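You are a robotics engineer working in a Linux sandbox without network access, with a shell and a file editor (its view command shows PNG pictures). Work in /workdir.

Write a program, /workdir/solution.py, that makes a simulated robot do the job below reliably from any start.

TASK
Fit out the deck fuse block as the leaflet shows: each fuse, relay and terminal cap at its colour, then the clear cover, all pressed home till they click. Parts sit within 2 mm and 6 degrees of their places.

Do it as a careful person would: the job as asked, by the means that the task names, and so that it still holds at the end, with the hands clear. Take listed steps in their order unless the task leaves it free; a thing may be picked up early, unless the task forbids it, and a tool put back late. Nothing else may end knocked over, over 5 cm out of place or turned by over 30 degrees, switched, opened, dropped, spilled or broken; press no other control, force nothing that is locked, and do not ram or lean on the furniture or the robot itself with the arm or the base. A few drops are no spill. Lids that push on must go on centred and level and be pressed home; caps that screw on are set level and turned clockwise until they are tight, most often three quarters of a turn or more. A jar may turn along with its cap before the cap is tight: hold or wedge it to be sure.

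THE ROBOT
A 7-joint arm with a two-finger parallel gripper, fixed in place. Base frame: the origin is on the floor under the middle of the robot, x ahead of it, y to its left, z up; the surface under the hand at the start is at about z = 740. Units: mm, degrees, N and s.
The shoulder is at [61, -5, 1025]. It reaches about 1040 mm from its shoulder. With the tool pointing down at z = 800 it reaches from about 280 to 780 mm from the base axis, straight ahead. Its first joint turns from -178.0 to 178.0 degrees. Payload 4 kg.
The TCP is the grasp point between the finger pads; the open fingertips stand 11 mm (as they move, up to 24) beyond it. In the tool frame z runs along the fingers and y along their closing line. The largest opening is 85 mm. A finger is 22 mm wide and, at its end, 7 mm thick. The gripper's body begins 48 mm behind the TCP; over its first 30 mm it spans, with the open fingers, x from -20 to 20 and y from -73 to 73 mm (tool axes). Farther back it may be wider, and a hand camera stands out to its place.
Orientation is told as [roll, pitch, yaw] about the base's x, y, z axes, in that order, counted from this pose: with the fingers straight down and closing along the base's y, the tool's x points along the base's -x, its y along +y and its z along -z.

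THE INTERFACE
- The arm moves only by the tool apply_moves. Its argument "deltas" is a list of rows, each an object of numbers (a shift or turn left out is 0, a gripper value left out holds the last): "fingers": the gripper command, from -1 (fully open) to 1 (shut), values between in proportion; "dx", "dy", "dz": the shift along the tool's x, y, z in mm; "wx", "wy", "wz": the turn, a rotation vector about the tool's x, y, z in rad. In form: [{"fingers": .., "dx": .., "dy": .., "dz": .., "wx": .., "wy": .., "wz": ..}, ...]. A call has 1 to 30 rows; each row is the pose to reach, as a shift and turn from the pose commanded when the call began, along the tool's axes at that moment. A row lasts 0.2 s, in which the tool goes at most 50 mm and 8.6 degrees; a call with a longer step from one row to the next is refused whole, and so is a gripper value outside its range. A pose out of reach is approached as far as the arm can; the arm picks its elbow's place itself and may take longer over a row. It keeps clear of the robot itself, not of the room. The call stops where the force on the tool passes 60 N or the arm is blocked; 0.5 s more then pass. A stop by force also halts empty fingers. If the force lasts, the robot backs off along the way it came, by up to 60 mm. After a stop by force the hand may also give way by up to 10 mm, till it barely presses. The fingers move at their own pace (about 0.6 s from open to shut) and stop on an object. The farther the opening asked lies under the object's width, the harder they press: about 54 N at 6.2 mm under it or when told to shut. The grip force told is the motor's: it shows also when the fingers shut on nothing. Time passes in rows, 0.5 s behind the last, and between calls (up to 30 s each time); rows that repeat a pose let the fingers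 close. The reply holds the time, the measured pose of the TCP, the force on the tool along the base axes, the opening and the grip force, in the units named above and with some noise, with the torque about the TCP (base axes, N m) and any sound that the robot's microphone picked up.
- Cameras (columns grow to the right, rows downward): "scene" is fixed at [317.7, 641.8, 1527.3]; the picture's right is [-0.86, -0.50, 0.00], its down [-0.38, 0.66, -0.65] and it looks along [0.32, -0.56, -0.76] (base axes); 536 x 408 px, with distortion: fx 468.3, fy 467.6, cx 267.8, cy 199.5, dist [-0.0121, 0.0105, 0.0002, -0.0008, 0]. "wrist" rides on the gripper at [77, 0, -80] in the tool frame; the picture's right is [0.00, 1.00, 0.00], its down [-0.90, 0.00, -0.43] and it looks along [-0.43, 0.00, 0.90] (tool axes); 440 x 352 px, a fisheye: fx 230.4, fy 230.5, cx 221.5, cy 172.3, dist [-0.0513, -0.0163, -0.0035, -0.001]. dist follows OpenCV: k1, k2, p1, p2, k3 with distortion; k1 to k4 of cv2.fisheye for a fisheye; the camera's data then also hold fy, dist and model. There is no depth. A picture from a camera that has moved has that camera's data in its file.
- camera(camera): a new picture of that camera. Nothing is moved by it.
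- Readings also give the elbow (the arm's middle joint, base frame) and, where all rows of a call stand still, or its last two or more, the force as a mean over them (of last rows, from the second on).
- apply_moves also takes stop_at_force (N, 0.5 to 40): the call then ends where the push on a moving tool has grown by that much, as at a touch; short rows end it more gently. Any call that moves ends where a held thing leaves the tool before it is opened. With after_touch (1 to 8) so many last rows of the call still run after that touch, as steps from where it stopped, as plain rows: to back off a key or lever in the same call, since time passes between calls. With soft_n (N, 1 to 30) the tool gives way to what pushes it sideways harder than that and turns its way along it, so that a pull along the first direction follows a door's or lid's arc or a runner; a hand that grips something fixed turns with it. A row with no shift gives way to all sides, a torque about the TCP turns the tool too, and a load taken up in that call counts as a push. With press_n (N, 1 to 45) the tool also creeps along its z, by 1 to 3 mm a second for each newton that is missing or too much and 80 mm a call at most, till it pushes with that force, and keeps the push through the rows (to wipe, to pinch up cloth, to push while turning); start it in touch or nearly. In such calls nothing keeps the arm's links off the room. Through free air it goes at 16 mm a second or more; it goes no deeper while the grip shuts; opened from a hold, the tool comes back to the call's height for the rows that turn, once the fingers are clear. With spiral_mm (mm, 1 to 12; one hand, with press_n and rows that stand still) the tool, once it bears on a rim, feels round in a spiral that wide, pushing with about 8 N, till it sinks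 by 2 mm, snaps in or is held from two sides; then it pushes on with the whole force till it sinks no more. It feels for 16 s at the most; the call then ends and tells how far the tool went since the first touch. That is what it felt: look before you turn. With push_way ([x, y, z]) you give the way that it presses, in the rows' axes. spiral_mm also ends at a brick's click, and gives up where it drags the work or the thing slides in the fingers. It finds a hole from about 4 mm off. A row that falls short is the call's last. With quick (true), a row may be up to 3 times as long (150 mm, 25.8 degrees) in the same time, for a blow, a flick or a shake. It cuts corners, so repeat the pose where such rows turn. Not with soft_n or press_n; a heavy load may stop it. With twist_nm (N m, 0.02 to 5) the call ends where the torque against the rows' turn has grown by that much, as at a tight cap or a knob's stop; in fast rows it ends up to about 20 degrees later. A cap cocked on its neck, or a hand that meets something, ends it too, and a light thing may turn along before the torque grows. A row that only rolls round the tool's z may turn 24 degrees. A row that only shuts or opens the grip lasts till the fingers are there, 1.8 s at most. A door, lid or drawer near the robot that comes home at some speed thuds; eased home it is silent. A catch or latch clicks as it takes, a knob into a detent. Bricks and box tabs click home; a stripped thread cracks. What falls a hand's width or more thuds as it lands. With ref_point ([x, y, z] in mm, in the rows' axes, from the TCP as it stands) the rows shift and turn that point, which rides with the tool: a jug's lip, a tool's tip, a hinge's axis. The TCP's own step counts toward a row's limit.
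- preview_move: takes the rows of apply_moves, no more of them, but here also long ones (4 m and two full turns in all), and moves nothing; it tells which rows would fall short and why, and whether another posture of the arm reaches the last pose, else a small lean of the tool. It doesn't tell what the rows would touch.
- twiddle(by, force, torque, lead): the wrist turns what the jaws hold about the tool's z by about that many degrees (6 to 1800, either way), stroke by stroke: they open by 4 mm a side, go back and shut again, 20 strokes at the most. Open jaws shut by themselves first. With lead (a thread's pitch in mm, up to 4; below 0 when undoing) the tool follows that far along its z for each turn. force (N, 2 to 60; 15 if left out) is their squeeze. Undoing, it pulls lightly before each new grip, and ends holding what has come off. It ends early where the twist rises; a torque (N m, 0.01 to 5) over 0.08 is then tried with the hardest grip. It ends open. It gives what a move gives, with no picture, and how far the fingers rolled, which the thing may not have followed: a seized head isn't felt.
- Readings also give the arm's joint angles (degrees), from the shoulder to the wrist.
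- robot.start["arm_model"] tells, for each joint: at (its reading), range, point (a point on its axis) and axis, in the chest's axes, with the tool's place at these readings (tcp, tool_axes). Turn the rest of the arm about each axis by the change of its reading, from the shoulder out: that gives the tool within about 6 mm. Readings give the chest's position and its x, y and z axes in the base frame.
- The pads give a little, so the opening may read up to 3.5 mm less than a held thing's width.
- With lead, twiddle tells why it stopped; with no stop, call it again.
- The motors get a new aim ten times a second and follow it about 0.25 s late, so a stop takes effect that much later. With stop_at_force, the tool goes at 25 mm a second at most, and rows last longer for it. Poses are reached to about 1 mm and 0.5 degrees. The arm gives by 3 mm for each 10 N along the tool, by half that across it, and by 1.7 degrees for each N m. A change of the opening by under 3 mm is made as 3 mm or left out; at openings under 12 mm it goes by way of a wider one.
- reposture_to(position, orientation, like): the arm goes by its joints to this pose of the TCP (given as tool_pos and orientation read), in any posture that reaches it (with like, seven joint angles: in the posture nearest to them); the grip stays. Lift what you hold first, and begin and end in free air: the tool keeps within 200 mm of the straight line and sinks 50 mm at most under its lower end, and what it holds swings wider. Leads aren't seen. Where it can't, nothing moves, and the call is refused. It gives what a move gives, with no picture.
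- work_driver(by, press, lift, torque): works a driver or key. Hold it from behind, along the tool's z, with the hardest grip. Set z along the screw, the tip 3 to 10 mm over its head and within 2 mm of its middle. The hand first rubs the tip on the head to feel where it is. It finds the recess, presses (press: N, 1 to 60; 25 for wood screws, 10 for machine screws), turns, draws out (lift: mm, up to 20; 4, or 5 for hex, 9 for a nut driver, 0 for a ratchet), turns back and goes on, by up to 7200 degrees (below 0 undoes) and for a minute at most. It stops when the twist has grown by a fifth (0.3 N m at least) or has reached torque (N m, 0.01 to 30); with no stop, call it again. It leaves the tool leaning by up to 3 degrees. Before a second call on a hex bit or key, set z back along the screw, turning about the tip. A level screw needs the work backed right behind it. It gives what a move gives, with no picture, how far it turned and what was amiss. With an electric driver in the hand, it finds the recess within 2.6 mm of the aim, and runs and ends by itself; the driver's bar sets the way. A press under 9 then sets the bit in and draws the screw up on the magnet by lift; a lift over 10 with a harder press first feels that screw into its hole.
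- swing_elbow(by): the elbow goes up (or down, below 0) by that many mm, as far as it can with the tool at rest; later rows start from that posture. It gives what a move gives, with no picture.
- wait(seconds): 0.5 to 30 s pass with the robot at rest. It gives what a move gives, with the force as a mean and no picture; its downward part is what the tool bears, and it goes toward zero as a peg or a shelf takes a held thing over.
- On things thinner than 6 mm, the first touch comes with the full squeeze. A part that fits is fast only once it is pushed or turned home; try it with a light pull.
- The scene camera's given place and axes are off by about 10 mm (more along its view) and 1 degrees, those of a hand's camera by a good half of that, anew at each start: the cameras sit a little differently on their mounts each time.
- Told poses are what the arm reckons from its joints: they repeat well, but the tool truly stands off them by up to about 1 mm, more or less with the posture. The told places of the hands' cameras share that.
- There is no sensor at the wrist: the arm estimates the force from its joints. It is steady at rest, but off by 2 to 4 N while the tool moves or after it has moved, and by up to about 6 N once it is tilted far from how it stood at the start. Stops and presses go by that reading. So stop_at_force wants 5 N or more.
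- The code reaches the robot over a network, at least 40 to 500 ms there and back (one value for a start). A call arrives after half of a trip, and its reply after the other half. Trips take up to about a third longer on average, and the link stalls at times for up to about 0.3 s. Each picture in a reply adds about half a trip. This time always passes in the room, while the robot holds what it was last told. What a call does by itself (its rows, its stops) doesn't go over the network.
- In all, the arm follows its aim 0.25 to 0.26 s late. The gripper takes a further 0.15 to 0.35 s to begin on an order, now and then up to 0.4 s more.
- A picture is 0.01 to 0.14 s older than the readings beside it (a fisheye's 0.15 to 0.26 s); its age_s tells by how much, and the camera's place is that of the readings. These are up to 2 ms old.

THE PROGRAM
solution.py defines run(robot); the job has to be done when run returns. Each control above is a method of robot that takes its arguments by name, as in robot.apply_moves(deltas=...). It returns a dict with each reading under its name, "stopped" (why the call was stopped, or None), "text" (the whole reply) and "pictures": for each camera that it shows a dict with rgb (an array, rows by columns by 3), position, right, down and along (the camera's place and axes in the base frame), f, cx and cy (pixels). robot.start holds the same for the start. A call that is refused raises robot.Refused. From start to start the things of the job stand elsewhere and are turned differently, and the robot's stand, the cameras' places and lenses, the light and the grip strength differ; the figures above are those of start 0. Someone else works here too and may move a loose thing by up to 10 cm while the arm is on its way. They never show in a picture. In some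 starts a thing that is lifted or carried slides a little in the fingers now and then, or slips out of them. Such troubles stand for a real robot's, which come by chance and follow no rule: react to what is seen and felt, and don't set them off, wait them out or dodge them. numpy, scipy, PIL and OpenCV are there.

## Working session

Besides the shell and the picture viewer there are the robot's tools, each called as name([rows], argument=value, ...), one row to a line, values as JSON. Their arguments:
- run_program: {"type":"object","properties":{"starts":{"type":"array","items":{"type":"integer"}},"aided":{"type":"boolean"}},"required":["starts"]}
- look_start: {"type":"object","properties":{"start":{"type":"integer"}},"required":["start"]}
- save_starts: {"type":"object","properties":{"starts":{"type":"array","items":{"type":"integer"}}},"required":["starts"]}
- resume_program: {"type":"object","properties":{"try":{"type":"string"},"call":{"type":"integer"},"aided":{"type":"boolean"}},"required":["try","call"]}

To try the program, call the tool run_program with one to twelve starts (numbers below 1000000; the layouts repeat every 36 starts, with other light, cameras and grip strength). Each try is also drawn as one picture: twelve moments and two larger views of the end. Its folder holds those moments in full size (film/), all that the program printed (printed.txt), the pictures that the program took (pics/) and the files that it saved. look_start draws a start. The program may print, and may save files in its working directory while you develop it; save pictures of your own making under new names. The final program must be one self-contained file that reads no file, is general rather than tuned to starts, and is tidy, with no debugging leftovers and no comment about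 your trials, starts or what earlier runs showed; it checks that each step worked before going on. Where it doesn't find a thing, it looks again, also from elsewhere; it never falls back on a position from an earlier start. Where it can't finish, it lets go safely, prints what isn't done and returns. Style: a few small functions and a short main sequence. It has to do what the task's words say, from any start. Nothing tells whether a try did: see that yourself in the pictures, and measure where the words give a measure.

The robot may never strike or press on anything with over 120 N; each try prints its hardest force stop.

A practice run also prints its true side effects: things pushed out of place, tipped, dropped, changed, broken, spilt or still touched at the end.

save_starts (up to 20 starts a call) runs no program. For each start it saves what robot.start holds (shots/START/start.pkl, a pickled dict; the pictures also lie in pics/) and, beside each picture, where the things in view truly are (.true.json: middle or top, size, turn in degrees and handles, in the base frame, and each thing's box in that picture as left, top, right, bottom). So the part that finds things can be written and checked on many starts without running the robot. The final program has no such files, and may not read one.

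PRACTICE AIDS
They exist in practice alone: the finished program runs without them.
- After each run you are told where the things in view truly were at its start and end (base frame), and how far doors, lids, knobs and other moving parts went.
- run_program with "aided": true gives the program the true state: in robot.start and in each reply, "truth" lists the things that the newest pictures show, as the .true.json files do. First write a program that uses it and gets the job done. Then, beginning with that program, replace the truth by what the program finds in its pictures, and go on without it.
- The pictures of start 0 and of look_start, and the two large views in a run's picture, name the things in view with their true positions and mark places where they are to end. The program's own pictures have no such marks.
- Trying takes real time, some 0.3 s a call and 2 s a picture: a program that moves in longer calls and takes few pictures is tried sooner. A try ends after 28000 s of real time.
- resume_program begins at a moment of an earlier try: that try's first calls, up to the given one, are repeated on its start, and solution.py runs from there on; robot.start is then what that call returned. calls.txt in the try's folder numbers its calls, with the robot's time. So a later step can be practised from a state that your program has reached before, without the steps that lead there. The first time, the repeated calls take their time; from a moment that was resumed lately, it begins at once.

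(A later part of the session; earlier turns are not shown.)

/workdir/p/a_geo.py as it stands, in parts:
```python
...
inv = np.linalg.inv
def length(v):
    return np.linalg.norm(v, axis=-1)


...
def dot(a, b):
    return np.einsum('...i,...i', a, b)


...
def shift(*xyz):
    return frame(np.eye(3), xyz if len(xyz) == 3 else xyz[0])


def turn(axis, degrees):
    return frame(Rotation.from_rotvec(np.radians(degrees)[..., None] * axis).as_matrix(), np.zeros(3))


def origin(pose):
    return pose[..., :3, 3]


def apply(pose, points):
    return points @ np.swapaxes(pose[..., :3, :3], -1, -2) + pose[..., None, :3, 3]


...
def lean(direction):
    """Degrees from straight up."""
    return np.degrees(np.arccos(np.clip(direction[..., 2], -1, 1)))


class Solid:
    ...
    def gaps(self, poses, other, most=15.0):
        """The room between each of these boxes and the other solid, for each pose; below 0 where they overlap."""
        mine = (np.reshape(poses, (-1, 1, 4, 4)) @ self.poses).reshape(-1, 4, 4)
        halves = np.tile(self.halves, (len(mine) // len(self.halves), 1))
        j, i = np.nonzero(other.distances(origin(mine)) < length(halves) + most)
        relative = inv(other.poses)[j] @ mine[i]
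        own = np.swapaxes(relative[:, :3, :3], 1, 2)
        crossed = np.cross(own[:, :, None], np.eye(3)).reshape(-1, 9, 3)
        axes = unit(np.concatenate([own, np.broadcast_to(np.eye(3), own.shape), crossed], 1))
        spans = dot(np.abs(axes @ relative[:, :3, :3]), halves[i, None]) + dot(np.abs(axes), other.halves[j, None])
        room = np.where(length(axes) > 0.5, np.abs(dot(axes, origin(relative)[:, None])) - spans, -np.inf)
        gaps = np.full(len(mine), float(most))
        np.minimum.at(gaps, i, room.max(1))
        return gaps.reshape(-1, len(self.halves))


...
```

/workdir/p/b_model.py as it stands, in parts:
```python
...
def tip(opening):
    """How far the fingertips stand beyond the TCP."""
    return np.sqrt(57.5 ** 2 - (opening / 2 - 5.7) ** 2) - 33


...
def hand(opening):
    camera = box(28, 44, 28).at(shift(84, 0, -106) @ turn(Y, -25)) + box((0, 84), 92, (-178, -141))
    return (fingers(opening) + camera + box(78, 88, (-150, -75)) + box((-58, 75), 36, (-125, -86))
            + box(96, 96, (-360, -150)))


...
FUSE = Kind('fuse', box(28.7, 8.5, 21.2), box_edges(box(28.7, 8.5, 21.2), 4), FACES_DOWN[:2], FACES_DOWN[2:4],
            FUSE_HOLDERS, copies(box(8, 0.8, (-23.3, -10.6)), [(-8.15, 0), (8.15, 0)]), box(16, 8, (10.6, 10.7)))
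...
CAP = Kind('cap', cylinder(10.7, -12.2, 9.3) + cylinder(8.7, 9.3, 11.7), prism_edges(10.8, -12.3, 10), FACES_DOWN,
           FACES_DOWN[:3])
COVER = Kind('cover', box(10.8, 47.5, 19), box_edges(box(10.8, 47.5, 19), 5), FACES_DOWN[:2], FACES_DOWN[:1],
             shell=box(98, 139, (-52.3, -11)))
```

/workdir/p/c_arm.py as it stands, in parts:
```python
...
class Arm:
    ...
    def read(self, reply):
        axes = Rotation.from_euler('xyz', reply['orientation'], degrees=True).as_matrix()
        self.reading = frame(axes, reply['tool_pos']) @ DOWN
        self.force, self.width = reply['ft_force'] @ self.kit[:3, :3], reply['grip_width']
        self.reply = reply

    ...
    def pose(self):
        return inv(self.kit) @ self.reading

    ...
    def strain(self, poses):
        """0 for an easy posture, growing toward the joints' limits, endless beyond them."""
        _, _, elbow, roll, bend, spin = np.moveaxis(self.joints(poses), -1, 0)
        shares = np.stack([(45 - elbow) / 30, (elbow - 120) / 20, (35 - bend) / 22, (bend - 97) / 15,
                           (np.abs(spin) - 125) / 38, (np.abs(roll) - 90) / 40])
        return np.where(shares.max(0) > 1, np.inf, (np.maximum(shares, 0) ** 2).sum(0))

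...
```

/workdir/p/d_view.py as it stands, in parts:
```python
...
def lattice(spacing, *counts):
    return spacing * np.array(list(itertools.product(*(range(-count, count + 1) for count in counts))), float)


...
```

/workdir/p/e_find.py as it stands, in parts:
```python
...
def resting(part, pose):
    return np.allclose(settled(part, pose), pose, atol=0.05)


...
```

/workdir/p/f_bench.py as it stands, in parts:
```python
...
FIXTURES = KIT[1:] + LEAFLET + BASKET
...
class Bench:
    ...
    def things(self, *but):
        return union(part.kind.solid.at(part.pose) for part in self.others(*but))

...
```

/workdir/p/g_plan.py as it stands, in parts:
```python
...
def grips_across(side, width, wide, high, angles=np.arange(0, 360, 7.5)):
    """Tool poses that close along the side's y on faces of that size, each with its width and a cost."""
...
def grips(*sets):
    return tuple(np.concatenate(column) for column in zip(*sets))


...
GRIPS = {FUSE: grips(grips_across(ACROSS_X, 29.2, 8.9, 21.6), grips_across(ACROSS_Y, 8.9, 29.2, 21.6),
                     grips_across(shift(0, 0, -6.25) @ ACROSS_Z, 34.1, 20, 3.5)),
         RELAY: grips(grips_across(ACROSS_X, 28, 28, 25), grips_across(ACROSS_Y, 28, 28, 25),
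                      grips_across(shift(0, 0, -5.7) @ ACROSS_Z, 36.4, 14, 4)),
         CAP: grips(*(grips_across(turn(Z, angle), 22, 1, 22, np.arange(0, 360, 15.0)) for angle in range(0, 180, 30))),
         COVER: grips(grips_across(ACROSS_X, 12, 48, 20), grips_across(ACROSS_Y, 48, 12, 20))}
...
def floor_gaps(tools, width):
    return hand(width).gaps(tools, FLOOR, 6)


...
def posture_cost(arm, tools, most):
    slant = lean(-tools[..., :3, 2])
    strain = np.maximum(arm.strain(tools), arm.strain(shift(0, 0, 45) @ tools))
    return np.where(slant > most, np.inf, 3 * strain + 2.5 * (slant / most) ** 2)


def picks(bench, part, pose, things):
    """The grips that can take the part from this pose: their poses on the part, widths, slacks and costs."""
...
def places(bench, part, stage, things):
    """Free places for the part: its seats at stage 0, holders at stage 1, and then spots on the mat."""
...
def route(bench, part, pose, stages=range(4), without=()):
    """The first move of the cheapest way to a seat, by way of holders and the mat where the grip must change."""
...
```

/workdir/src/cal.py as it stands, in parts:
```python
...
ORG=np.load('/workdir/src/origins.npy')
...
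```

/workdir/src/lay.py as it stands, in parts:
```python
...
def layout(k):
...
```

```bash
cd /workdir; cat p/f_bench.py p/g_plan.py; cat src/lay.py src/t24.py src/dev.py src/m_survey.py src/mk.sh src/P.py src/mont.py; cat src/cal.py
```

```text
# ---------------------------------------------------------------- getting about and looking

FLOOR = KIT[0] + TABLE
FIXTURES = KIT[1:] + LEAFLET + BASKET
# A look is a point on the mat, the hand's heading, the view's slant and its distance.
AT_BLOCK = [(0, 0, 180, 0, 260), (0, 0, 180, -25, 190), (0, 40, 90, 25, 180), (0, -50, 60, 15, 180),
            (0, -40, 270, 25, 180), (0, 60, 300, 15, 180)]
QUARTERS = [(-95, 210), (60, 215), (60, 355), (-95, 365)]
EVERYWHERE = ([(0, -270, 270, 25, 230), (-120, -180, 270, 25, 200), (-120, -180, 180, 0, 230), (0, -270, 180, -10, 250),
               (0, -270, 90, 0, 250), (-60, -40, 90, 15, 220), (-30, 30, 180, 0, 230), (-60, 60, 270, 15, 220)]
              + [(x, y, 270, 30, 175) for x, y in QUARTERS] + [(x, y, 180, -15, 175) for x, y in QUARTERS[::-1]]
              + [(x, y, 90, 30, 175) for x, y in QUARTERS])


class Bench:
    """The arm, its camera and what is known of the parts."""

    def __init__(self, robot):
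        self.arm, self.parts = Arm(robot), []
        self.camera = Camera(robot.start['pictures']['wrist'], self.arm.reading)

    def others(self, *parts):
        return [part for part in self.parts if part not in parts and part.pose is not None]

    def things(self, *but):
        return union(part.kind.solid.at(part.pose) for part in self.others(*but))

    def room(self):
        """What the hand keeps clear of on its way, with the places where unseen parts might stand."""
        solid = FLOOR + FIXTURES + self.things()
        if not self.parts or any(part.pose is None for part in self.parts if part.kind is COVER):
            solid += box((-195, 135), (-420, -140), (MAT, MAT + 65))
        return solid + box((-195, 135), 840, (MAT, MAT + 40)) if len(self.others()) < 15 else solid

    def travel(self, goal, load=Solid()):
        """Takes the hand and its load to the goal, in as low a bow as is free."""
        arm, body, room = self.arm, hand(self.arm.opening or self.arm.width) + load, self.room()
        ends = body.gaps(np.array([arm.aim, goal]), room).min(0)
        for rise, bow in itertools.product((0, 25, 50, 90), (0, 30, 70, 120)):
            lift = shift(rise * (Z - 0.2 * arm.outward(origin(goal))))
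            path = arm.swing(lift @ arm.aim, lift @ goal)
            path[:, :3, 3] += bow * np.sin(np.linspace(0, np.pi, 25))[:, None] * (Z - 0.4 * arm.outward(origin(goal)))
            if np.all(body.gaps(path, room) > np.minimum(ends - 0.5, 10)) and np.isfinite(arm.strain(path[3:-3])).all():
                break
        else:
            raise Trouble('no free way for the hand')
        stop = arm.follow(np.vstack([path, goal[None]]))
        if stop:
            raise Trouble(stop)

    def snapshot(self):
        picture = self.arm.robot.camera(camera='wrist')['pictures']['wrist']
        return View(self.camera, picture, self.arm.kit, self.arm.width)

    def picture(self, load=Solid()):
        """A new view's backdrop without the parts. It also tells the arm anew where the kit is."""
        view = self.snapshot()
        hiding = self.things() + load.at(view.tool)
        if register(view, hiding) < 0.55 and register(view, hiding, rough=True) < 0.55:
            view.place(self.arm.kit)
        self.arm.kit = view.kit
        view.tell_hues()
        return Backdrop(view, SCENERY + [(view.fingers.grown(2), ANY)])

    def go_see(self, x, y, heading, slant, distance):
        """Goes to the free pose that is nearest to the look. Returns whether there is one."""
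        target = np.array([x, y, -15.0])
        sideways = np.cross(self.arm.outward(target), Z)
        poses = np.array([shift(target) @ turn(sideways, out) @ turn(Z, heading) @ turn(Y, -slant) @ DOWN
                          @ shift(0, 0, -distance - extra) @ turn(Y, 15) @ shift(-77, 0, 80)
                          for out in (0, 10, -10, 20, -20, 30) for extra in (0, 30, 60)])
        free = (self.arm.strain(poses) < 0.8) & (hand(OPEN).gaps(poses, self.room()).min(1) > 12)
        if free.any():
            self.arm.opening = OPEN
            self.travel(poses[np.argmax(free)])
        return free.any()

    def find_kit(self):
        """Finds the block, and on it how the camera really sits on the hand."""
        arm = self.arm
        for bearing in (-8, -35, 20, -60, 45):
            arm.reposture(turn(Z, bearing) @ shift(595, 0, 1000) @ turn(Y, -28) @ turn(Z, 180) @ DOWN)
            kit = spot_block(self.snapshot(), BLOCK_HEIGHT)
            if kit is not None:
                arm.kit = kit
                views = [self.snapshot() for look in AT_BLOCK if self.go_see(*look)]
                arm.kit = calibrate(views)
                if np.median([register(view, Solid()) for view in views]) > 0.6:
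                    return views
                arm.kit = np.eye(4)
        raise Trouble("the fuse block isn't in sight")

    def survey(self, looks=EVERYWHERE):
        backs = [self.picture() for look in looks if self.go_see(*look)]
        locate(backs, self.parts)
        return backs
# ---------------------------------------------------------------- choosing grips

# The room that each box of the hand needs, and the room beside the part that the open fingers may have.
NEEDS = np.array([0.6, 0.6, 0.6, 0.6, 2, 2, 3, 5, 5, 4, 4, 5])
SLACKS = {4.5: 0.0, 2.2: 1.5}
HOVER, REGRIP_COST = 55.0, 4.0
LAY_DOWN = [(-150, 105), (-150, 35), (-150, -35)]


@dataclass
class Move:
    """A grip (the tool's pose in the part's frame) and the pose that it takes the part to."""
    cost: float
    hold: np.ndarray = None
    width: float = 0
    slack: float = 0
    target: np.ndarray = None
    stage: int = 0


def grips_across(side, width, wide, high, angles=np.arange(0, 360, 7.5)):
    """Tool poses that close along the side's y on faces of that size, each with its width and a cost."""
    offsets = np.array(list(itertools.product(np.arange(-12, 13, 3.0), [0], np.arange(-21, 8, 1.5))))
    tools = (turn(Y, angles)[:, None] @ shift(offsets[np.abs(offsets[:, 0]) <= wide])).reshape(-1, 4, 4)
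    face = lattice(1 / 13, 6, 0, 6) * (wide, 0, high)
    x, _, z = np.moveaxis(apply(inv(tools), face), -1, 0)
    touched = (np.abs(x) < 10.5) & (z < tip(width) - 0.5) & (z > tip(width) - 37)
    area = touched.mean(1) * max(wide, 8) * high
    middle = touched @ face / np.maximum(touched.sum(1), 1)[:, None]
    costs = 150 / (area + 1) + (middle[:, 0] / 4) ** 2 + (middle[:, 2] / 15) ** 2
    tools, costs = side @ tools[area > 25], costs[area > 25]
    return np.vstack([tools, tools @ turn(Z, 180)]), np.full(2 * len(tools), width), np.tile(costs, 2)


def grips(*sets):
    return tuple(np.concatenate(column) for column in zip(*sets))


ACROSS_X, ACROSS_Y, ACROSS_Z = turn(Z, 90), np.eye(4), turn(X, 90)
GRIPS = {FUSE: grips(grips_across(ACROSS_X, 29.2, 8.9, 21.6), grips_across(ACROSS_Y, 8.9, 29.2, 21.6),
                     grips_across(shift(0, 0, -6.25) @ ACROSS_Z, 34.1, 20, 3.5)),
         RELAY: grips(grips_across(ACROSS_X, 28, 28, 25), grips_across(ACROSS_Y, 28, 28, 25),
                      grips_across(shift(0, 0, -5.7) @ ACROSS_Z, 36.4, 14, 4)),
         CAP: grips(*(grips_across(turn(Z, angle), 22, 1, 22, np.arange(0, 360, 15.0)) for angle in range(0, 180, 30))),
         COVER: grips(grips_across(ACROSS_X, 12, 48, 20), grips_across(ACROSS_Y, 48, 12, 20))}


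def squeeze(gaps):
    """The cost of passing things closely; endless where the hand has less room than it needs."""
    spare = gaps - NEEDS
    return np.where(spare.min(-1) < 0, np.inf, 2 * np.exp(-np.maximum(spare, 0) / 1.5).sum(-1))


def floor_gaps(tools, width):
    return hand(width).gaps(tools, FLOOR, 6)


def hand_cost(tools, widths, slack, things, offsets):
    """For the hand at the tool poses, and shifted from there by each offset along the tool and upward."""
    costs = np.zeros(len(tools))
    for width in np.unique(widths):
        mine = widths == width
        gaps = [hand(width + 2 * slack).gaps(shift(0, 0, up) @ tools[mine] @ shift(0, 0, -back), things, 11)
                for back, up in offsets]
        costs[mine] = squeeze(np.min(gaps, 0)) + np.where((floor_gaps(tools[mine], width) < NEEDS + 0.3).any(1), np.inf, 0)
    return costs


def posture_cost(arm, tools, most):
    slant = lean(-tools[..., :3, 2])
    strain = np.maximum(arm.strain(tools), arm.strain(shift(0, 0, 45) @ tools))
    return np.where(slant > most, np.inf, 3 * strain + 2.5 * (slant / most) ** 2)


def picks(bench, part, pose, things):
    """The grips that can take the part from this pose: their poses on the part, widths, slacks and costs."""
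    holds, widths, costs = GRIPS[part.kind]
    tools = pose @ holds
    keep = (lean(-tools[:, :3, 2]) < 58) & (apply(tools, np.array([[11, 0, 16.], [-11, 0, 16]]))[..., 2].min(1) > MAT - 10)
    holds, widths, tools, costs = holds[keep], widths[keep], tools[keep], costs[keep]
    costs = costs + posture_cost(bench.arm, tools, 58) + 3 * bench.arm.strain(tools @ shift(0, 0, -HOVER))
    keep = np.isfinite(costs)
    holds, widths, tools, costs = holds[keep], widths[keep], tools[keep], costs[keep]
    extra = np.array([cost + hand_cost(tools, widths, slack, things, [(0, 0), (20, 0)]) for slack, cost in SLACKS.items()])
    costs, slacks = costs + extra.min(0), np.array(list(SLACKS))[extra.argmin(0)]
    keep = np.isfinite(costs)
    return holds[keep], widths[keep], slacks[keep], costs[keep]


def both_ways(poses):
    return np.vstack([poses, poses @ turn(Z, 180)])


def places(bench, part, stage, things):
    """Free places for the part: its seats at stage 0, holders at stage 1, and then spots on the mat."""
    if stage == 0:
        taken = [origin(other.pose) for other in bench.parts if other.seated]
        seats = np.array([seat for seat in part.seats if all(length(origin(seat) - spot) > 15 for spot in taken)])
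        return np.vstack([seats @ turn(Z, yaw) for yaw in range(0, 360, 30 if part.kind is CAP else 180)])
    if stage == 1:
        poses = both_ways(part.kind.holders)
    else:
        poses = np.array([shift(x, y, 0) @ turn(Z, yaw) @ rest for x, y in LAY_DOWN for yaw in (0, 90, 180, 270)
                          for rest in part.kind.rests])
        poses = poses[np.abs(poses[:, 0, 2]) < 0.5]
    return poses[part.kind.solid.gaps(poses, things).min(1) > (3 if stage == 1 else 12)]


def moves(bench, choices, targets, things, most_slant):
    """The cheapest moves to some of the targets: the cost, the grip on the part, its width, the slack and the target."""
    holds, widths, slacks, costs = choices
    tools = targets[:, None] @ holds
    t, g = np.nonzero(lean(-tools[..., :3, 2]) < most_slant)
    tools, found = tools[t, g], {}
    totals = costs[g] + posture_cost(bench.arm, tools, most_slant) if len(g) else np.zeros(0)
    order = np.argsort(totals)[:min(np.isfinite(totals).sum(), 8000)]
    for batch in np.array_split(order, len(order) // 400 + 1):
        if len(batch) == 0 or found and totals[batch[0]] > min(move.cost for move in found.values()):
            break
        full = totals[batch] + hand_cost(tools[batch], widths[g[batch]], 3, things, [(0, 0), (20, 0)])
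        for i, cost in zip(batch, full):
            if cost < (found[t[i]].cost if t[i] in found else np.inf):
                found[t[i]] = Move(cost, holds[g[i]], widths[g[i]], slacks[g[i]], targets[t[i]])
    return sorted(found.values(), key=lambda move: move.cost)


def route(bench, part, pose, stages=range(4), without=()):
    """The first move of the cheapest way to a seat, by way of holders and the mat where the grip must change."""
    loose = bench.things(part, *without)
    choices, best = picks(bench, part, pose, FIXTURES + loose), Move(np.inf)
    for stage in stages:
        if best.cost < 3 + REGRIP_COST * stage or len(choices[0]) == 0:
            break
        targets = places(bench, part, stage, loose)
        for move in moves(bench, choices, targets, FIXTURES + loose, 58 if stage else 36)[:3 if stage else 1]:
            if stage and move.cost + REGRIP_COST + 2 < best.cost:
                move.cost += REGRIP_COST + route(bench, part, move.target, range(stage), without).cost
            elif stage:
                continue
            move.stage = stage
            best = min(best, move, key=lambda move: move.cost)
    return best
from cal import *
CN={v:k for k,v in COLOURS.items()}
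class FakeRobot: pass
LAB=dict(zip(FUSE_SOCKETS,(BLUE,YELLOW,ORANGE,GREEN,RED,GREEN,RED,YELLOW,BLUE,ORANGE)))
def seats(p):
    if p.kind is FUSE: return shift(np.array([(x,y,24.1) for (x,y),c in LAB.items() if c==p.colour]))
    if p.kind is RELAY: return shift(np.array([(x,y,25.8) for x,y in RELAY_SOCKETS if (x==0)==(p.colour==LIGHT)]))
    if p.kind is CAP: return shift(np.array([(32 if p.colour==RED else -32,-106,18.5)]))
    return shift(np.array([(0,50,52.3)]))
def layout(k):
    rb=FakeRobot(); rb.start=pickle.load(open(f'/workdir/shots/{k}/start.pkl','rb')); b=Bench(rb)
    f=sorted(glob.glob(f'/workdir/runs/01[5-6]_start{k}/run.pkl'))
    if f: D=pickle.load(open(f[-1],'rb')); P=[x[:2] for x in D['parts']]
    else:
        f=glob.glob(f'/workdir/runs/01[12]_start{k}/poses.pkl')
        if not f: return None
        P=pickle.load(open(f[0],'rb'))
    b.arm.kit=shift(*ORG[k],773)
    for n,q in P:
        p=Part(KINDS[n.split()[1]],CN[n.split()[0]]); p.pose=q; p.seats=seats(p); b.parts.append(p)
    if k==11:
        b.parts[2].pose=shift(88,200,-10)@turn(X,90); b.parts[14].pose=shift(10,-260,28.3)
    order={FUSE:0,RELAY:1,CAP:2,COVER:3}
    b.parts.sort(key=lambda p:(order[p.kind],list(COLOURS).index(p.colour)*(-1 if p.kind is CAP else 1)))
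    return b
from lay import *
for k in map(int,sys.argv[1:]):
    b=layout(k)
    if b is None: continue
    out=[]; t=time.time()
    while any(not p.seated for p in b.parts):
        first=[p for p in b.parts if not p.seated][0]; C=[p for p in b.parts if not p.seated and p.name==first.name]
        m,p=min(((route(b,p,p.pose),p) for p in C),key=lambda x:x[0].cost)
        if not np.isfinite(m.cost):
            out.append(f'!!{p.name}@{origin(p.pose).round()}'); p.pose=places(b,p,0,Solid())[0]; p.seated=True; continue
        if m.stage or m.cost>6: out.append(f'{p.name[:3]}{p.kind.name[0]}{m.stage}:{m.cost:.0f}(w{m.width:.0f},{lean(-(p.pose@m.hold)[:3,2]):.0f}>{lean(-(m.target@m.hold)[:3,2]):.0f})')
        p.pose=m.target; p.seated=m.stage==0
    print(k,round(time.time()-t),' '.join(out),flush=True)
import pickle as _pk, time as _tm
_LOG=[]; _out=open('dev.txt','w')
def say(*a):
    print(*[np.array2string(x,precision=2,suppress_small=True,max_line_width=200) if isinstance(x,np.ndarray) else round(x,2) if isinstance(x,float) else x for x in a],file=_out,flush=True)
_snap=Bench.snapshot
def _snapshot(self):
    r=self.arm.robot.camera(camera='wrist'); pic=r['pictures']['wrist']
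    v=View(self.camera,pic,self.arm.kit,self.arm.width); v.n=len(_LOG)
    _LOG.append(dict(pic=pic,tool=self.arm.reading,width=self.arm.width,truth=r.get('truth'),t=self.arm.reply['time_s'],view=v,parts=[(p.name,p.pose,p.seated) for p in self.parts]))
    return v
Bench.snapshot=_snapshot
def dump(bench):
    for l in _LOG:
        v=l.pop('view'); l['kit']=v.kit; l['extra']=getattr(v,'extra',None)
    _pk.dump(dict(log=_LOG,mount=bench.camera.mount,shoulder=bench.arm.shoulder,kit=bench.arm.kit,parts=[(p.name,p.pose,p.seated) for p in bench.parts]),open('run.pkl','wb'))
def run(robot):
    bench=Bench(robot); t=_tm.time()
    try:
        bench.find_kit()
        bench.parts=[Part(FUSE,c) for c in (BLUE,YELLOW,ORANGE,GREEN,RED) for _ in (0,1)]+[Part(RELAY,c) for c in (LIGHT,DARK,DARK)]+[Part(CAP,DARK),Part(CAP,RED),Part(COVER,DARK)]
        for k in range(3):
            bench.survey()
            miss=[p.name for p in bench.parts if p.pose is None]
            print(k,miss,round(_tm.time()-t),bench.arm.reply['time_s'])
            if not miss: break
    finally: dump(bench)
#!/bin/bash
# usage: mk.sh extra.py ...  -> /workdir/solution.py
cd /workdir; o=solution.py; : > $o; first=1
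for f in "$@"; do [ $first = 1 ] || printf '\n\n' >> $o; first=0; cat $f >> $o; done
python -c "import ast;ast.parse(open('solution.py').read())"
import glob,os,sys,pickle,time,json
sys.path.insert(0,'/workdir/src')
from mont import mont
for _f in sorted(glob.glob('/workdir/p/[a-y]_*.py')): exec(compile(open(_f).read(),_f,'exec'))
np.set_printoptions(precision=2,suppress=True,linewidth=170)
def load(r): return pickle.load(open(f'/workdir/runs/{r}/log.pkl','rb'))
def draw(v,edges,solid,scale=2,im=None,col=(255,0,255)):
    if im is None: im=cv2.resize(np.clip(v.rgb,0,255).astype(np.uint8),None,fx=scale,fy=scale,interpolation=cv2.INTER_CUBIC)
    e=edges if solid is None else v.showing(edges,solid)
    for p in v.project(e[:,0]): cv2.circle(im,tuple(((p+0.5)*scale-0.5).round().astype(int)),1,col,-1)
    return im
PAL=np.array([(150,180,220),(60,60,60),(170,130,90),(0,0,255),(0,190,0),(255,255,0),(255,120,0),(255,0,0)],np.uint8)
def showh(h):
    im=np.zeros(h.shape+(3,),np.uint8)
    for b,c in zip((MAT_BLUE,WOOD,DARK,LIGHT,BLUE,GREEN,YELLOW,ORANGE,RED),((150,180,220),(170,130,90),(40,40,40),(230,230,230),(0,0,255),(0,190,0),(255,255,0),(255,120,0),(255,0,0))): im[h&b>0]=c
    im[h==(DARK|WOOD)]=(90,60,30); im[h==(DARK|MAT_BLUE)]=(50,70,110); im[h==ANY]=(128,0,128)
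    return im
import sys,pickle,cv2,numpy as np
def mont(ims,cols,scale=1,path='/workdir/v/a.png'):
    ims=[cv2.resize(i,None,fx=scale,fy=scale,interpolation=cv2.INTER_CUBIC) for i in ims]
    h=max(i.shape[0] for i in ims); w=max(i.shape[1] for i in ims)
    ims=[np.pad(i,((0,h-i.shape[0]),(0,w-i.shape[1]),(0,0))) for i in ims]
    while len(ims)%cols: ims.append(np.zeros_like(ims[0]))
    cv2.imwrite(path,np.vstack([np.hstack(ims[i:i+cols]) for i in range(0,len(ims),cols)])[...,::-1])
if __name__=='__main__':
    L=pickle.load(open(sys.argv[1]+'/log.pkl','rb'))
    idx=eval(sys.argv[2]); mont([L[i]['pic']['rgb'] for i in idx],int(sys.argv[3]),float(sys.argv[4]))
from P import *
RUNS=sorted(os.path.basename(r) for r in glob.glob('/workdir/runs/01[12]_start*')+glob.glob('/workdir/runs/ds_start*'))
def calibrated(r,log=False):
    L=load(r); cam=Camera(L[0]['pic'],L[0]['tool'])
    V=[View(cam,l['pic'],np.eye(4),l['width']) for l in L]
    for v,l in zip(V,L): v.tag=l['tag']; v.truth=l['truth']
    f=f'/workdir/runs/{r}/cal.pkl'
    if os.path.exists(f) and not log:
        K,cam.mount=pickle.load(open(f,'rb'))
        for v,k in zip(V,K): v.place(k)
        return V
    B0=spot_block(V[0],773); W=[v for v in V if v.tag[0]=='block']
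    for v in V: v.place(B0)
    B=calibrate(W); Q=[]; m0=cam.mount
    for v in V: v.place(B); Q.append(register(v,Solid()))
    if log:
        s=step_between(cam.told_mount,cam.mount); s0=step_between(m0,cam.mount)
        e=np.array([origin(v.tool)-origin(inv(B)@v.reading) for v in V])
        print(r,origin(B),np.degrees(step_between(np.eye(4),B)[5]).round(2),np.r_[s[:3],np.degrees(s[3:])].round(1),np.mean([agreement(*v.match(moved(pad_edges(v.opening),v.tool),1.5)[1:],1) for v in V]).round(2),np.abs(e).max(0).round(1),np.round([min(Q),np.median(Q)],2))
    pickle.dump(([v.kit for v in V],cam.mount),open(f,'wb'))
    return V
if __name__=='__main__':
    for r in RUNS: calibrated(r,True)
ORG=np.load('/workdir/src/origins.npy')
def truths(r,V,i=-1):
    o=np.r_[ORG[int(r.split('start')[1])%36],773]; T=json.load(open(f"/workdir/shots/{int(r.split('start')[1])%36}/pics/000_scene.true.json"))['things']
    return [dict(name=t['name'],c=np.array(t['centre'])-o,tilt=t.get('tilt',0)) for t in T]
def crops(B,solid,point,n=6,half=32,scale=4,hues=True):
    out=[];o2=[]
    E=box_edges(solid,7)
    for b in watching(B,point,n):
        v=b.view; c=v.project(point).round().astype(int)
        def cut(im,interp):
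            M=np.float32([[scale,0,(half-c[0]+0.5)*scale-0.5],[0,scale,(half-c[1]+0.5)*scale-0.5]])
            return cv2.warpAffine(im,M,(2*half*scale,)*2,flags=interp)
        im=cut((255*(v.rgb/255)**0.7).astype(np.uint8),cv2.INTER_CUBIC); h=cut(showh(v.hues),0)
        e=E[v.facing(E)[0]>0]; e=e[~solid.grown(-0.3).hides(v.eye,e[:,0])]
        for p in v.project(e[:,0]):
            q=tuple(((p-c+half+0.5)*scale-0.5).round().astype(int)); cv2.circle(h,q,1,(255,0,255),-1); cv2.circle(im,q,0,(255,0,255),-1)
        out.append(im); o2.append(h)
    pad=[np.zeros((2*half*scale,)*2+(3,),np.uint8)]*(n-len(out))
    return out+pad+(o2+pad if hues else [])
_B={}
def backs(r):
    if r not in _B:
        V=calibrated(r); V[1].tell_hues()
        for v in V[1:]: v.tell_hues()
        _B[r]=[Backdrop(v,SCENERY+[(v.fingers.grown(2),ANY)]) for v in V[1:]]
    return _B[r]
def nm(k): return [r for r in RUNS if r.endswith(f'start{k}')][0]
KINDS={'fuse':FUSE,'relay':RELAY,'cap':CAP,'cover':COVER}
```

View /workdir/start0/pics/000_scene.png

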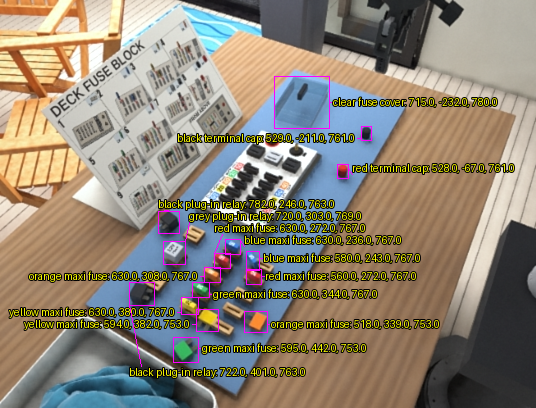

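```bash
cd /workdir/src; cat > t25.py <<'E'
from lay import *
for k in range(36):
    b=layout(k)
    if b is None: continue
    s=[]
    for p in b.parts:
        up=lean(p.pose[:3,2]); 
        inh=len(p.kind.holders) and length(origin(p.kind.holders)-origin(p.pose)).min()<4 and up<8
        if inh: continue
        if p.kind in (CAP,COVER) and up<5 and resting(p,p.pose): s.append(f'{p.kind.name[:2]}({p.pose[0,3]:.0f},{p.pose[1,3]:.0f})'); continue
        s.append(f'{p.name[:3]}{p.kind.name[0].upper()}({p.pose[0,3]:.0f},{p.pose[1,3]:.0f},{p.pose[2,3]:.0f})'+('f' if resting(p,p.pose) else '')+f'[{lean(p.pose[:3,0]):.0f},{lean(p.pose[:3,1]):.0f},{up:.0f}]')
    print(k,b.arm.shoulder.round()[0],ORG[k].round(),' '.join(s))
E
OMP_NUM_THREADS=1 python t25.py
```

```text
0 60.0 [675  45] bluF(-95,198,0)[97,94,8] yelF(-81,331,-19)f[90,180,90] oraF(-163,294,-19)f[90,180,90] greF(-78,403,-19)f[90,0,90] blaR(53,357,-10)f[90,180,90] blaR(106,196,-10)f[90,0,90] ca(-146,-256) ca(-147,-112) co(40,-277)
1 60.0 [ 625 -155] bluF(-143,148,-19)f[90,0,90] yelF(-82,281,-19)f[90,180,90] blaR(81,325,-10)f[90,0,90] blaR(112,213,-10)f[90,180,90] ca(-113,-337) ca(-97,-201) blaC(10,-260,29)[91,90,1]
2 60.0 [ 675 -155] bluF(-116,113,-19)f[90,0,90] yelF(-121,359,-19)f[90,0,90] redF(-125,181,0)[90,94,4] blaR(7,313,-10)f[90,0,90] blaR(130,163,-10)f[90,180,90] ca(-85,-252) ca(-118,-159) co(58,-273)
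3 60.0 [ 625 -255] bluF(-31,168,-19)f[90,180,90] yelF(-153,387,-19)f[90,0,90] greF(-67,400,-19)f[90,0,90] blaR(20,414,-10)f[90,180,90] ca(-82,-270) ca(-127,-137) co(10,-260)
4 60.0 [675 -55] bluF(-44,156,-19)f[90,180,90] yelF(-79,329,-19)f[90,0,90] yelF(-149,343,-19)f[90,180,90] greF(-104,387,-19)f[90,0,90] blaR(4,333,-10)f[90,0,90] blaR(127,223,-10)f[90,0,90] ca(-148,-248) ca(-135,-143) blaC(69,-271,29)[88,90,2]
5 60.0 [ 625 -155] bluF(-151,169,-19)f[90,0,90] redF(-112,104,-19)f[90,0,90] greR(78,256,-10)f[90,180,90] ca(-93,-299) ca(-94,-232) co(60,-302)
6 60.0 [ 625 -255] bluF(-86,170,-19)f[90,180,90] yelF(-26,389,-19)f[90,180,90] yelF(-126,409,-18)[91,177,87] oraF(-80,347,-19)f[90,180,90] greF(-109,365,-19)f[90,180,90] greF(-23,360,-16)[90,18,108] redF(-142,197,-11)[50,40,90] blaR(29,368,-10)f[90,0,90] ca(-149,-254) ca(-88,-168) co(29,-288)
7 60.0 [ 625 -205] bluF(-144,93,-19)f[90,0,90] redF(-132,159,-19)f[90,180,90] greR(8,267,-10)f[90,0,90] blaR(30,350,-10)f[90,180,90] blaR(100,198,-10)f[90,180,90] ca(-109,-251) ca(-67,-181) co(64,-255)
8 60.0 [ 625 -155] bluF(-123,147,-19)f[90,0,90] yelF(-82,358,-19)f[90,0,90] yelF(-57,412,-19)f[90,0,90] greF(-48,310,-8)[90,140,50] greF(-133,362,-19)f[90,0,90] blaR(112,198,-10)f[90,0,90] ca(-132,-275) ca(-134,-98) co(15,-302)
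9 60.0 [ 625 -105] bluF(-154,192,-19)f[90,180,90] yelF(-82,370,-19)f[90,180,90] greF(-85,288,-11)[60,148,81] greF(-43,375,-19)f[90,180,90] blaR(23,187,2)[90,91,1] blaR(17,409,-10)f[90,0,90] ca(-72,-286) ca(-84,-182) co(60,-290)
10 60.0 [ 675 -155] bluF(-34,167,-19)f[90,0,90] bluF(-145,112,-19)f[90,180,90] yelF(-158,341,-19)f[90,180,90] redF(-113,166,-19)f[90,0,90] blaR(84,311,-10)f[90,0,90] ca(-115,-270) ca(-110,-107) co(40,-310)
11 60.0 [ 625 -255] bluF(-147,172,-19)f[90,0,90] yelF(-129,385,-19)f[90,180,90] yelF(-86,429,-23)[99,159,109] greF(-80,372,-19)f[90,180,90] redF(-155,209,-17)[98,172,87] blaR(91,200,-10)f[90,180,90] blaR(88,200,-10)f[90,0,90] ca(-115,-270) ca(-121,-145) co(10,-260)
12 60.0 [ 625 -155] bluF(-146,144,-19)f[90,180,90] yelF(-75,390,-19)f[90,0,90] yelF(-154,375,-19)f[90,0,90] redF(-83,171,-19)f[90,180,90] greR(51,294,-1)[90,133,43] blaR(77,364,-10)f[90,180,90] ca(-146,-264) ca(-142,-146) co(23,-239)
13 60.0 [ 625 -155] bluF(-48,169,-19)f[90,180,90] bluF(-116,91,-19)f[90,180,90] yelF(-124,358,-19)f[90,0,90] redF(-100,156,-19)f[90,180,90] redF(-154,180,-19)f[90,0,90] blaR(41,370,-10)f[90,0,90] blaR(89,211,-10)f[90,0,90] ca(-122,-316) ca(-139,-188) co(16,-283)
14 60.0 [ 725 -105] bluF(-149,184,-19)f[90,180,90] bluF(-54,209,1)[90,90,0] yelF(-49,383,-19)f[90,180,90] yelF(-113,407,-19)f[90,180,90] oraF(-142,277,-19)f[90,0,90] oraF(-45,266,1)[90,98,8] greF(-143,359,-19)f[90,0,90] redF(-40,251,-6)[89,134,44] blaR(17,353,-10)f[90,0,90] blaR(73,172,-10)f[90,180,90] ca(-132,-329) ca(-116,-177) co(64,-235)
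15 60.0 [ 675 -105] bluF(-145,208,-19)f[90,180,90] yelF(-62,394,-19)f[90,180,90] yelF(-155,300,-19)f[90,0,90] oraF(-155,249,-19)f[90,180,90] greF(-155,368,-19)f[90,180,90] greF(1,332,-19)f[90,0,90] redF(-83,203,-19)f[90,180,90] blaR(37,380,-10)f[91,1,90] ca(-89,-307) ca(-137,-226) co(29,-242)
16 60.0 [ 625 -155] bluF(-42,163,-19)f[90,0,90] yelF(-21,360,-19)f[90,180,90] yelF(-86,356,-19)f[90,0,90] oraF(-105,254,-6)[76,138,52] greF(-8,305,-19)f[90,180,90] greF(-145,344,-19)f[90,180,90] redF(-115,164,-19)f[90,180,90] greR(83,267,-10)f[90,0,90] blaR(93,212,-10)f[90,0,90] ca(-112,-322) ca(-149,-204) co(31,-267)
17 60.0 [ 675 -255] yelF(-70,353,-19)f[90,180,90] yelF(-149,351,-19)f[90,180,90] oraF(-75,280,-19)f[90,180,90] greF(-14,396,-19)f[90,0,90] greF(-97,395,-19)f[90,0,90] greR(9,279,-10)f[90,0,90] blaR(77,345,-10)f[90,180,90] blaR(88,181,-10)f[90,180,90] ca(-146,-264) ca(-96,-193) co(10,-260)
18 60.0 [ 625 -105] bluF(-134,165,-19)f[90,180,90] yelF(-35,374,-19)f[90,0,90] yelF(-127,389,-19)f[90,180,90] oraF(-8,289,-19)f[90,180,90] greF(-65,324,-8)[92,43,47] blaR(90,371,-10)f[90,0,90] blaR(93,208,-10)f[90,0,90] ca(-130,-305) ca(-115,-133) co(48,-286)
20 60.0 [ 625 -255] bluF(-154,178,-19)f[90,0,90] yelF(-30,403,-19)f[90,0,90] oraF(-58,274,-8)[91,44,46] greF(-85,371,-19)f[90,180,90] redF(-74,208,-13)[118,28,89] blaR(5,323,-10)f[90,0,90] ca(-146,-255) ca(-128,-168) co(3,-295)
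23 60.0 [725 -55] bluF(-117,149,-19)f[90,180,90] bluF(-35,214,-6)[89,134,44] yelF(-41,410,-19)f[90,0,90] yelF(-109,359,-19)f[90,180,90] greF(-8,326,-19)f[90,180,90] greF(-79,336,-19)f[90,0,90] greR(82,247,-10)f[90,0,90] blaR(79,396,-10)f[90,0,90] ca(-67,-269) ca(-121,-159) co(52,-260)
29 60.0 [ 675 -255] bluF(-85,189,-13)[89,153,63] yelF(-52,397,-19)f[90,180,90] yelF(-93,385,-19)f[90,180,90] greF(-18,363,-19)f[90,0,90] greF(-144,397,-19)f[90,180,90] greR(84,246,-10)f[90,0,90] blaR(78,365,-10)f[90,180,90] blaR(78,202,-10)f[90,0,90] ca(-144,-271) ca(-121,-169) co(22,-274)
31 60.0 [ 625 -105] bluF(-80,229,-19)f[90,180,90] yelF(-55,370,-19)f[90,0,90] redF(-125,120,-19)f[90,180,90] greR(77,249,-10)f[90,180,90] blaR(85,331,-10)f[90,0,90] blaR(150,179,-21)f[90,90,180] ca(-129,-258) ca(-134,-189) co(53,-273)
33 60.0 [ 625 -205] bluF(-149,174,-19)f[90,0,90] yelF(-11,347,-19)f[90,0,90] yelF(-150,419,-19)f[90,180,90] oraF(-77,319,-19)f[90,180,90] greF(-73,367,-19)f[90,180,90] greF(-157,311,-19)f[90,180,90] redF(-102,202,-8)[89,137,47] greR(91,262,-10)f[90,0,90] blaR(62,382,-10)f[90,0,90] ca(-135,-248) ca(-102,-179) co(60,-250)
34 60.0 [ 625 -105] yelF(-17,405,-19)f[90,180,90] yelF(-143,355,-19)f[90,180,90] oraF(-74,311,-11)[73,153,69] oraF(-45,265,1)[90,98,8] greF(-41,361,-19)f[90,180,90] greF(-158,304,-19)f[90,180,90] redF(-20,247,-5)[91,129,39] redF(-150,224,-19)f[90,0,90] blaR(47,367,-10)f[90,180,90] blaR(122,183,-10)f[90,0,90] ca(-70,-283) ca(-80,-198) co(10,-260)
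35 60.0 [ 625 -105] bluF(-156,191,-19)f[90,180,90] yelF(-112,319,0)[90,89,1] oraF(2,309,-19)f[90,0,90] greF(-77,385,-19)f[90,180,90] greF(-57,322,-6)[90,133,43] blaR(7,202,-10)f[90,0,90] blaR(79,323,-10)f[90,0,90] ca(-82,-291) ca(-106,-176) co(10,-260)
```

```bash
cd /workdir/src; cat > t26.py <<'E'
from lay import *
b=layout(1)
p=[p for p in b.parts if p.name=='blue fuse' and p.pose[2,3]<-10][0]
print(p.pose)
loose=b.things(p)
t=time.time(); ch=picks(b,p,p.pose,FIXTURES+loose); print(time.time()-t,len(ch[0]))
holds,widths,slacks,costs=ch
tools=p.pose@holds
sl=lean(-tools[:,:3,2]).round()
for w in np.unique(widths):
    for s in np.unique(sl[widths==w]):
        m=(widths==w)&(sl==s); print(w,s,m.sum(),costs[m].min().round(1))
T=places(b,p,1,loose); print(len(T))
tl=T[:,None]@holds; s2=lean(-tl[...,:3,2]); print(s2.min())
ok=s2<58; t_,g=np.nonzero(ok); tl=tl[t_,g]; print(len(tl))
pc=posture_cost(b.arm,tl,58); print(np.isfinite(pc).sum())
k=np.isfinite(pc); tl=tl[k]; g=g[k]
for w in np.unique(widths[g]):
    m=widths[g]==w
    fg=floor_gaps(tl[m],w)-NEEDS-0.3; print(w,m.sum(),(fg<0).mean(0))
    gg=hand(w+6).gaps(tl[m],FIXTURES+loose,11)-NEEDS; print((gg<0).mean(0))
E
OMP_NUM_THREADS=1 python t26.py
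```

```text
[[  -0.68    0.      0.73 -142.65]
 [   0.73   -0.      0.68  147.96]
 [   0.      1.     -0.    -19.45]
 [   0.      0.      0.      1.  ]]
1.4457390308380127 56
29.2 0.0 10 1.4
29.2 7.0 2 2.9
29.2 8.0 2 1.9
34.1 0.0 18 2.4
34.1 7.0 6 4.0
34.1 8.0 6 2.9
34.1 15.0 12 4.2
4
82.5
0
0
```

```bash
cd /workdir/src; cat > t26.py <<'E'
from lay import *
b=layout(1)
p=[p for p in b.parts if p.name=='blue fuse' and p.pose[2,3]<-10][0]
loose=b.things(p)
holds,widths,costs=GRIPS[FUSE]
tools=p.pose@holds; sl=lean(-tools[:,:3,2]).round()
for s in np.unique(sl[(widths==29.2)&(sl<58)]):
    m=(widths==29.2)&(sl==s); T=tools[m]
    fl=(floor_gaps(T,29.2)>=NEEDS+0.3).all(1)
    pc=np.isfinite(posture_cost(b.arm,T,58)+b.arm.strain(T@shift(0,0,-HOVER)))
    g=hand(29.2+4.4).gaps(T,FIXTURES+loose,11)-NEEDS
    print(s,m.sum(),fl.sum(),pc.sum(),(g>0).all(1).sum(),(fl&pc).sum(),(fl&pc&(g>0).all(1)).sum(), (floor_gaps(T,29.2)>=NEEDS+0.3).sum(0))
E
OMP_NUM_THREADS=1 python t26.py
```

```text
0.0 200 10 200 200 10 10 [ 10  10  50  50 200 200 200 200 200 200 200 200]
7.0 200 2 200 200 2 2 [  2   2  44  44 200 200 200 200 200 200 200 200]
8.0 200 2 200 200 2 2 [  2   2  44  44 200 200 200 200 200 200 200 200]
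15.0 400 0 400 384 0 0 [  0   0  76  76 400 400 400 400 400 400 400 400]
22.0 200 0 200 200 0 0 [  0   0  30  30 198 198 200 200 200 200 200 200]
23.0 200 0 200 158 0 0 [  0   0  30  30 198 198 200 200 200 200 200 200]
30.0 400 0 347 309 0 0 [  0   0  48  48 376 376 400 400 400 400 400 400]
37.0 200 0 100 200 0 0 [  0   0  20  20 172 172 200 200 200 200 200 200]
38.0 200 0 200 35 0 0 [  0   0  20  20 172 172 200 200 200 200 200 200]
45.0 400 0 300 209 0 0 [  0   0  36  36 300 300 400 354 400 400 398 400]
52.0 200 0 100 190 0 0 [  0   0  14  14 130 130 190 117 200 200 182 200]
53.0 200 0 200 0 0 0 [  0   0  14  14 130 130 190 100 200 200 131 200]
```

```bash
cd /workdir; python - <<'E'
s=open('p/a_geo.py').read()
old=s[s.index("        relative = inv(other.poses)[j] @ mine[i]"):s.index("        crossed = np.cross")]
new='''        relative = inv(other.poses)[j] @ mine[i]
        own = np.swapaxes(relative[:, :3, :3], 1, 2)
        beside = np.abs(dot(own, origin(relative)[:, None])) - halves[i] - dot(np.abs(own), other.halves[j, None])
        close = beside.max(1) < most
        i, j, relative, own = i[close], j[close], relative[close], own[close]
'''
s=s.replace(old,new)
open('p/a_geo.py','w').write(s)
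s=open('p/g_plan.py').read()
old=s[s.index("def grips_across"):s.index("def grips(*sets)")]
new='''def grips_across(side, width, wide, high, step=7.5):
    """Tool poses that close along the side's y on faces of that size, each with its width and a cost."""
    offsets = np.array(list(itertools.product(np.arange(-12, 13, 3.0), [0], np.arange(-9, 14, 1.5) - tip(width))))
    tools = (turn(Y, np.arange(0, 360, step))[:, None] @ shift(offsets)).reshape(-1, 4, 4)
    face = lattice(1 / 13, 6, 0, 6) * (wide, 0, high)
    x, _, z = np.moveaxis(apply(inv(tools), face), -1, 0)
    touched = (np.abs(x) < 10.5) & (z < tip(width) - 0.5) & (z > tip(width) - 37)
    area = touched.mean(1) * max(wide, 8) * high
    middle = touched @ face / np.maximum(touched.sum(1), 1)[:, None]
    costs = 150 / (area + 1) + (middle[:, 0] / 4) ** 2 + (middle[:, 2] / 15) ** 2 + (x.mean(1) / 12) ** 2
    tools, costs = side @ tools[costs < 6.5], costs[costs < 6.5]
    return np.vstack([tools, tools @ turn(Z, 180)]), np.full(2 * len(tools), width), np.tile(costs, 2)


'''
s=s.replace(old,new).replace("22, 1, 22, np.arange(0, 360, 15.0))","22, 1, 22, 15)")
open('p/g_plan.py','w').write(s)
E
cd src; cat > t26.py <<'E'
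from lay import *
import cProfile,pstats
print({k.name:len(v[0]) for k,v in GRIPS.items()})
b=layout(1)
p=[p for p in b.parts if p.name=='blue fuse' and p.pose[2,3]<-10][0]
pr=cProfile.Profile(); pr.enable()
m=route(b,p,p.pose); print(m)
p=[p for p in b.parts if p.name=='blue fuse' and p.pose[2,3]>-10][0]
m=route(b,p,p.pose); print(m)
pr.disable(); pstats.Stats(pr).sort_stats('cumtime').print_stats(12)
E
OMP_NUM_THREADS=1 python t26.py | cut -c1-170
```

```text
{'fuse': 27120, 'relay': 28732, 'cap': 29472, 'cover': 17664}
Move(cost=np.float64(15.459595559649681), hold=array([[-0.  , -1.  , -0.  ,  0.  ],
       [-0.61,  0.  , -0.79, 23.09],
       [ 0.79,  0.  , -0.61, 13.94],
       [ 0.  ,  0.  ,  0.  ,  1.  ]]), width=np.float64(29.2), slack=np.float64(4.5), target=array([[  -1. ,   -0. ,    0. , -115. ],
       [   0. ,   -1. ,    0. ,  191. ],
       [   0. ,    0. ,    1. ,    0.3],
       [   0. ,    0. ,    0. ,    1. ]]), stage=1)
Move(cost=np.float64(1.0566999280822367), hold=array([[ 1.  ,  0.  ,  0.  , -0.  ],
       [ 0.  , -1.  ,  0.  ,  0.  ],
       [ 0.  ,  0.  , -1.  , 21.49],
       [ 0.  ,  0.  ,  0.  ,  1.  ]]), width=np.float64(8.9), slack=np.float64(4.5), target=array([[  1. ,   0. ,   0. ,  26. ],
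       [  0. ,   1. ,   0. , 100. ],
       [  0. ,   0. ,   1. ,  24.1],
       [  0. ,   0. ,   0. ,   1. ]]), stage=0)
         779448 function calls (779337 primitive calls) in 38.666 seconds

   Ordered by: cumulative time
   List reduced from 215 to 12 due to restriction <12>

   ncalls  tottime  percall  cumtime  percall filename:lineno(function)
     33/2    0.002    0.000   38.665   19.332 /workdir/p/g_plan.py:127(route)
      104    0.073    0.001   37.959    0.365 /workdir/p/g_plan.py:58(hand_cost)
      597    2.347    0.004   37.338    0.063 /workdir/p/a_geo.py:109(gaps)
       33    0.091    0.003   36.907    1.118 /workdir/p/g_plan.py:75(picks)
      597    7.739    0.013   30.430    0.051 /workdir/p/a_geo.py:93(distances)
     2563    0.072    0.000   14.999    0.006 /workdir/p/a_geo.py:16(length)
    11936   12.329    0.001   12.329    0.001 {method 'reduce' of 'numpy.ufunc' objects}
      630    9.231    0.015    9.234    0.015 /workdir/p/a_geo.py:46(apply)
      192    0.002    0.000    2.219    0.012 /workdir/p/g_plan.py:54(floor_gaps)
       54    0.024    0.000    1.719    0.032 /workdir/p/g_plan.py:109(moves)
```

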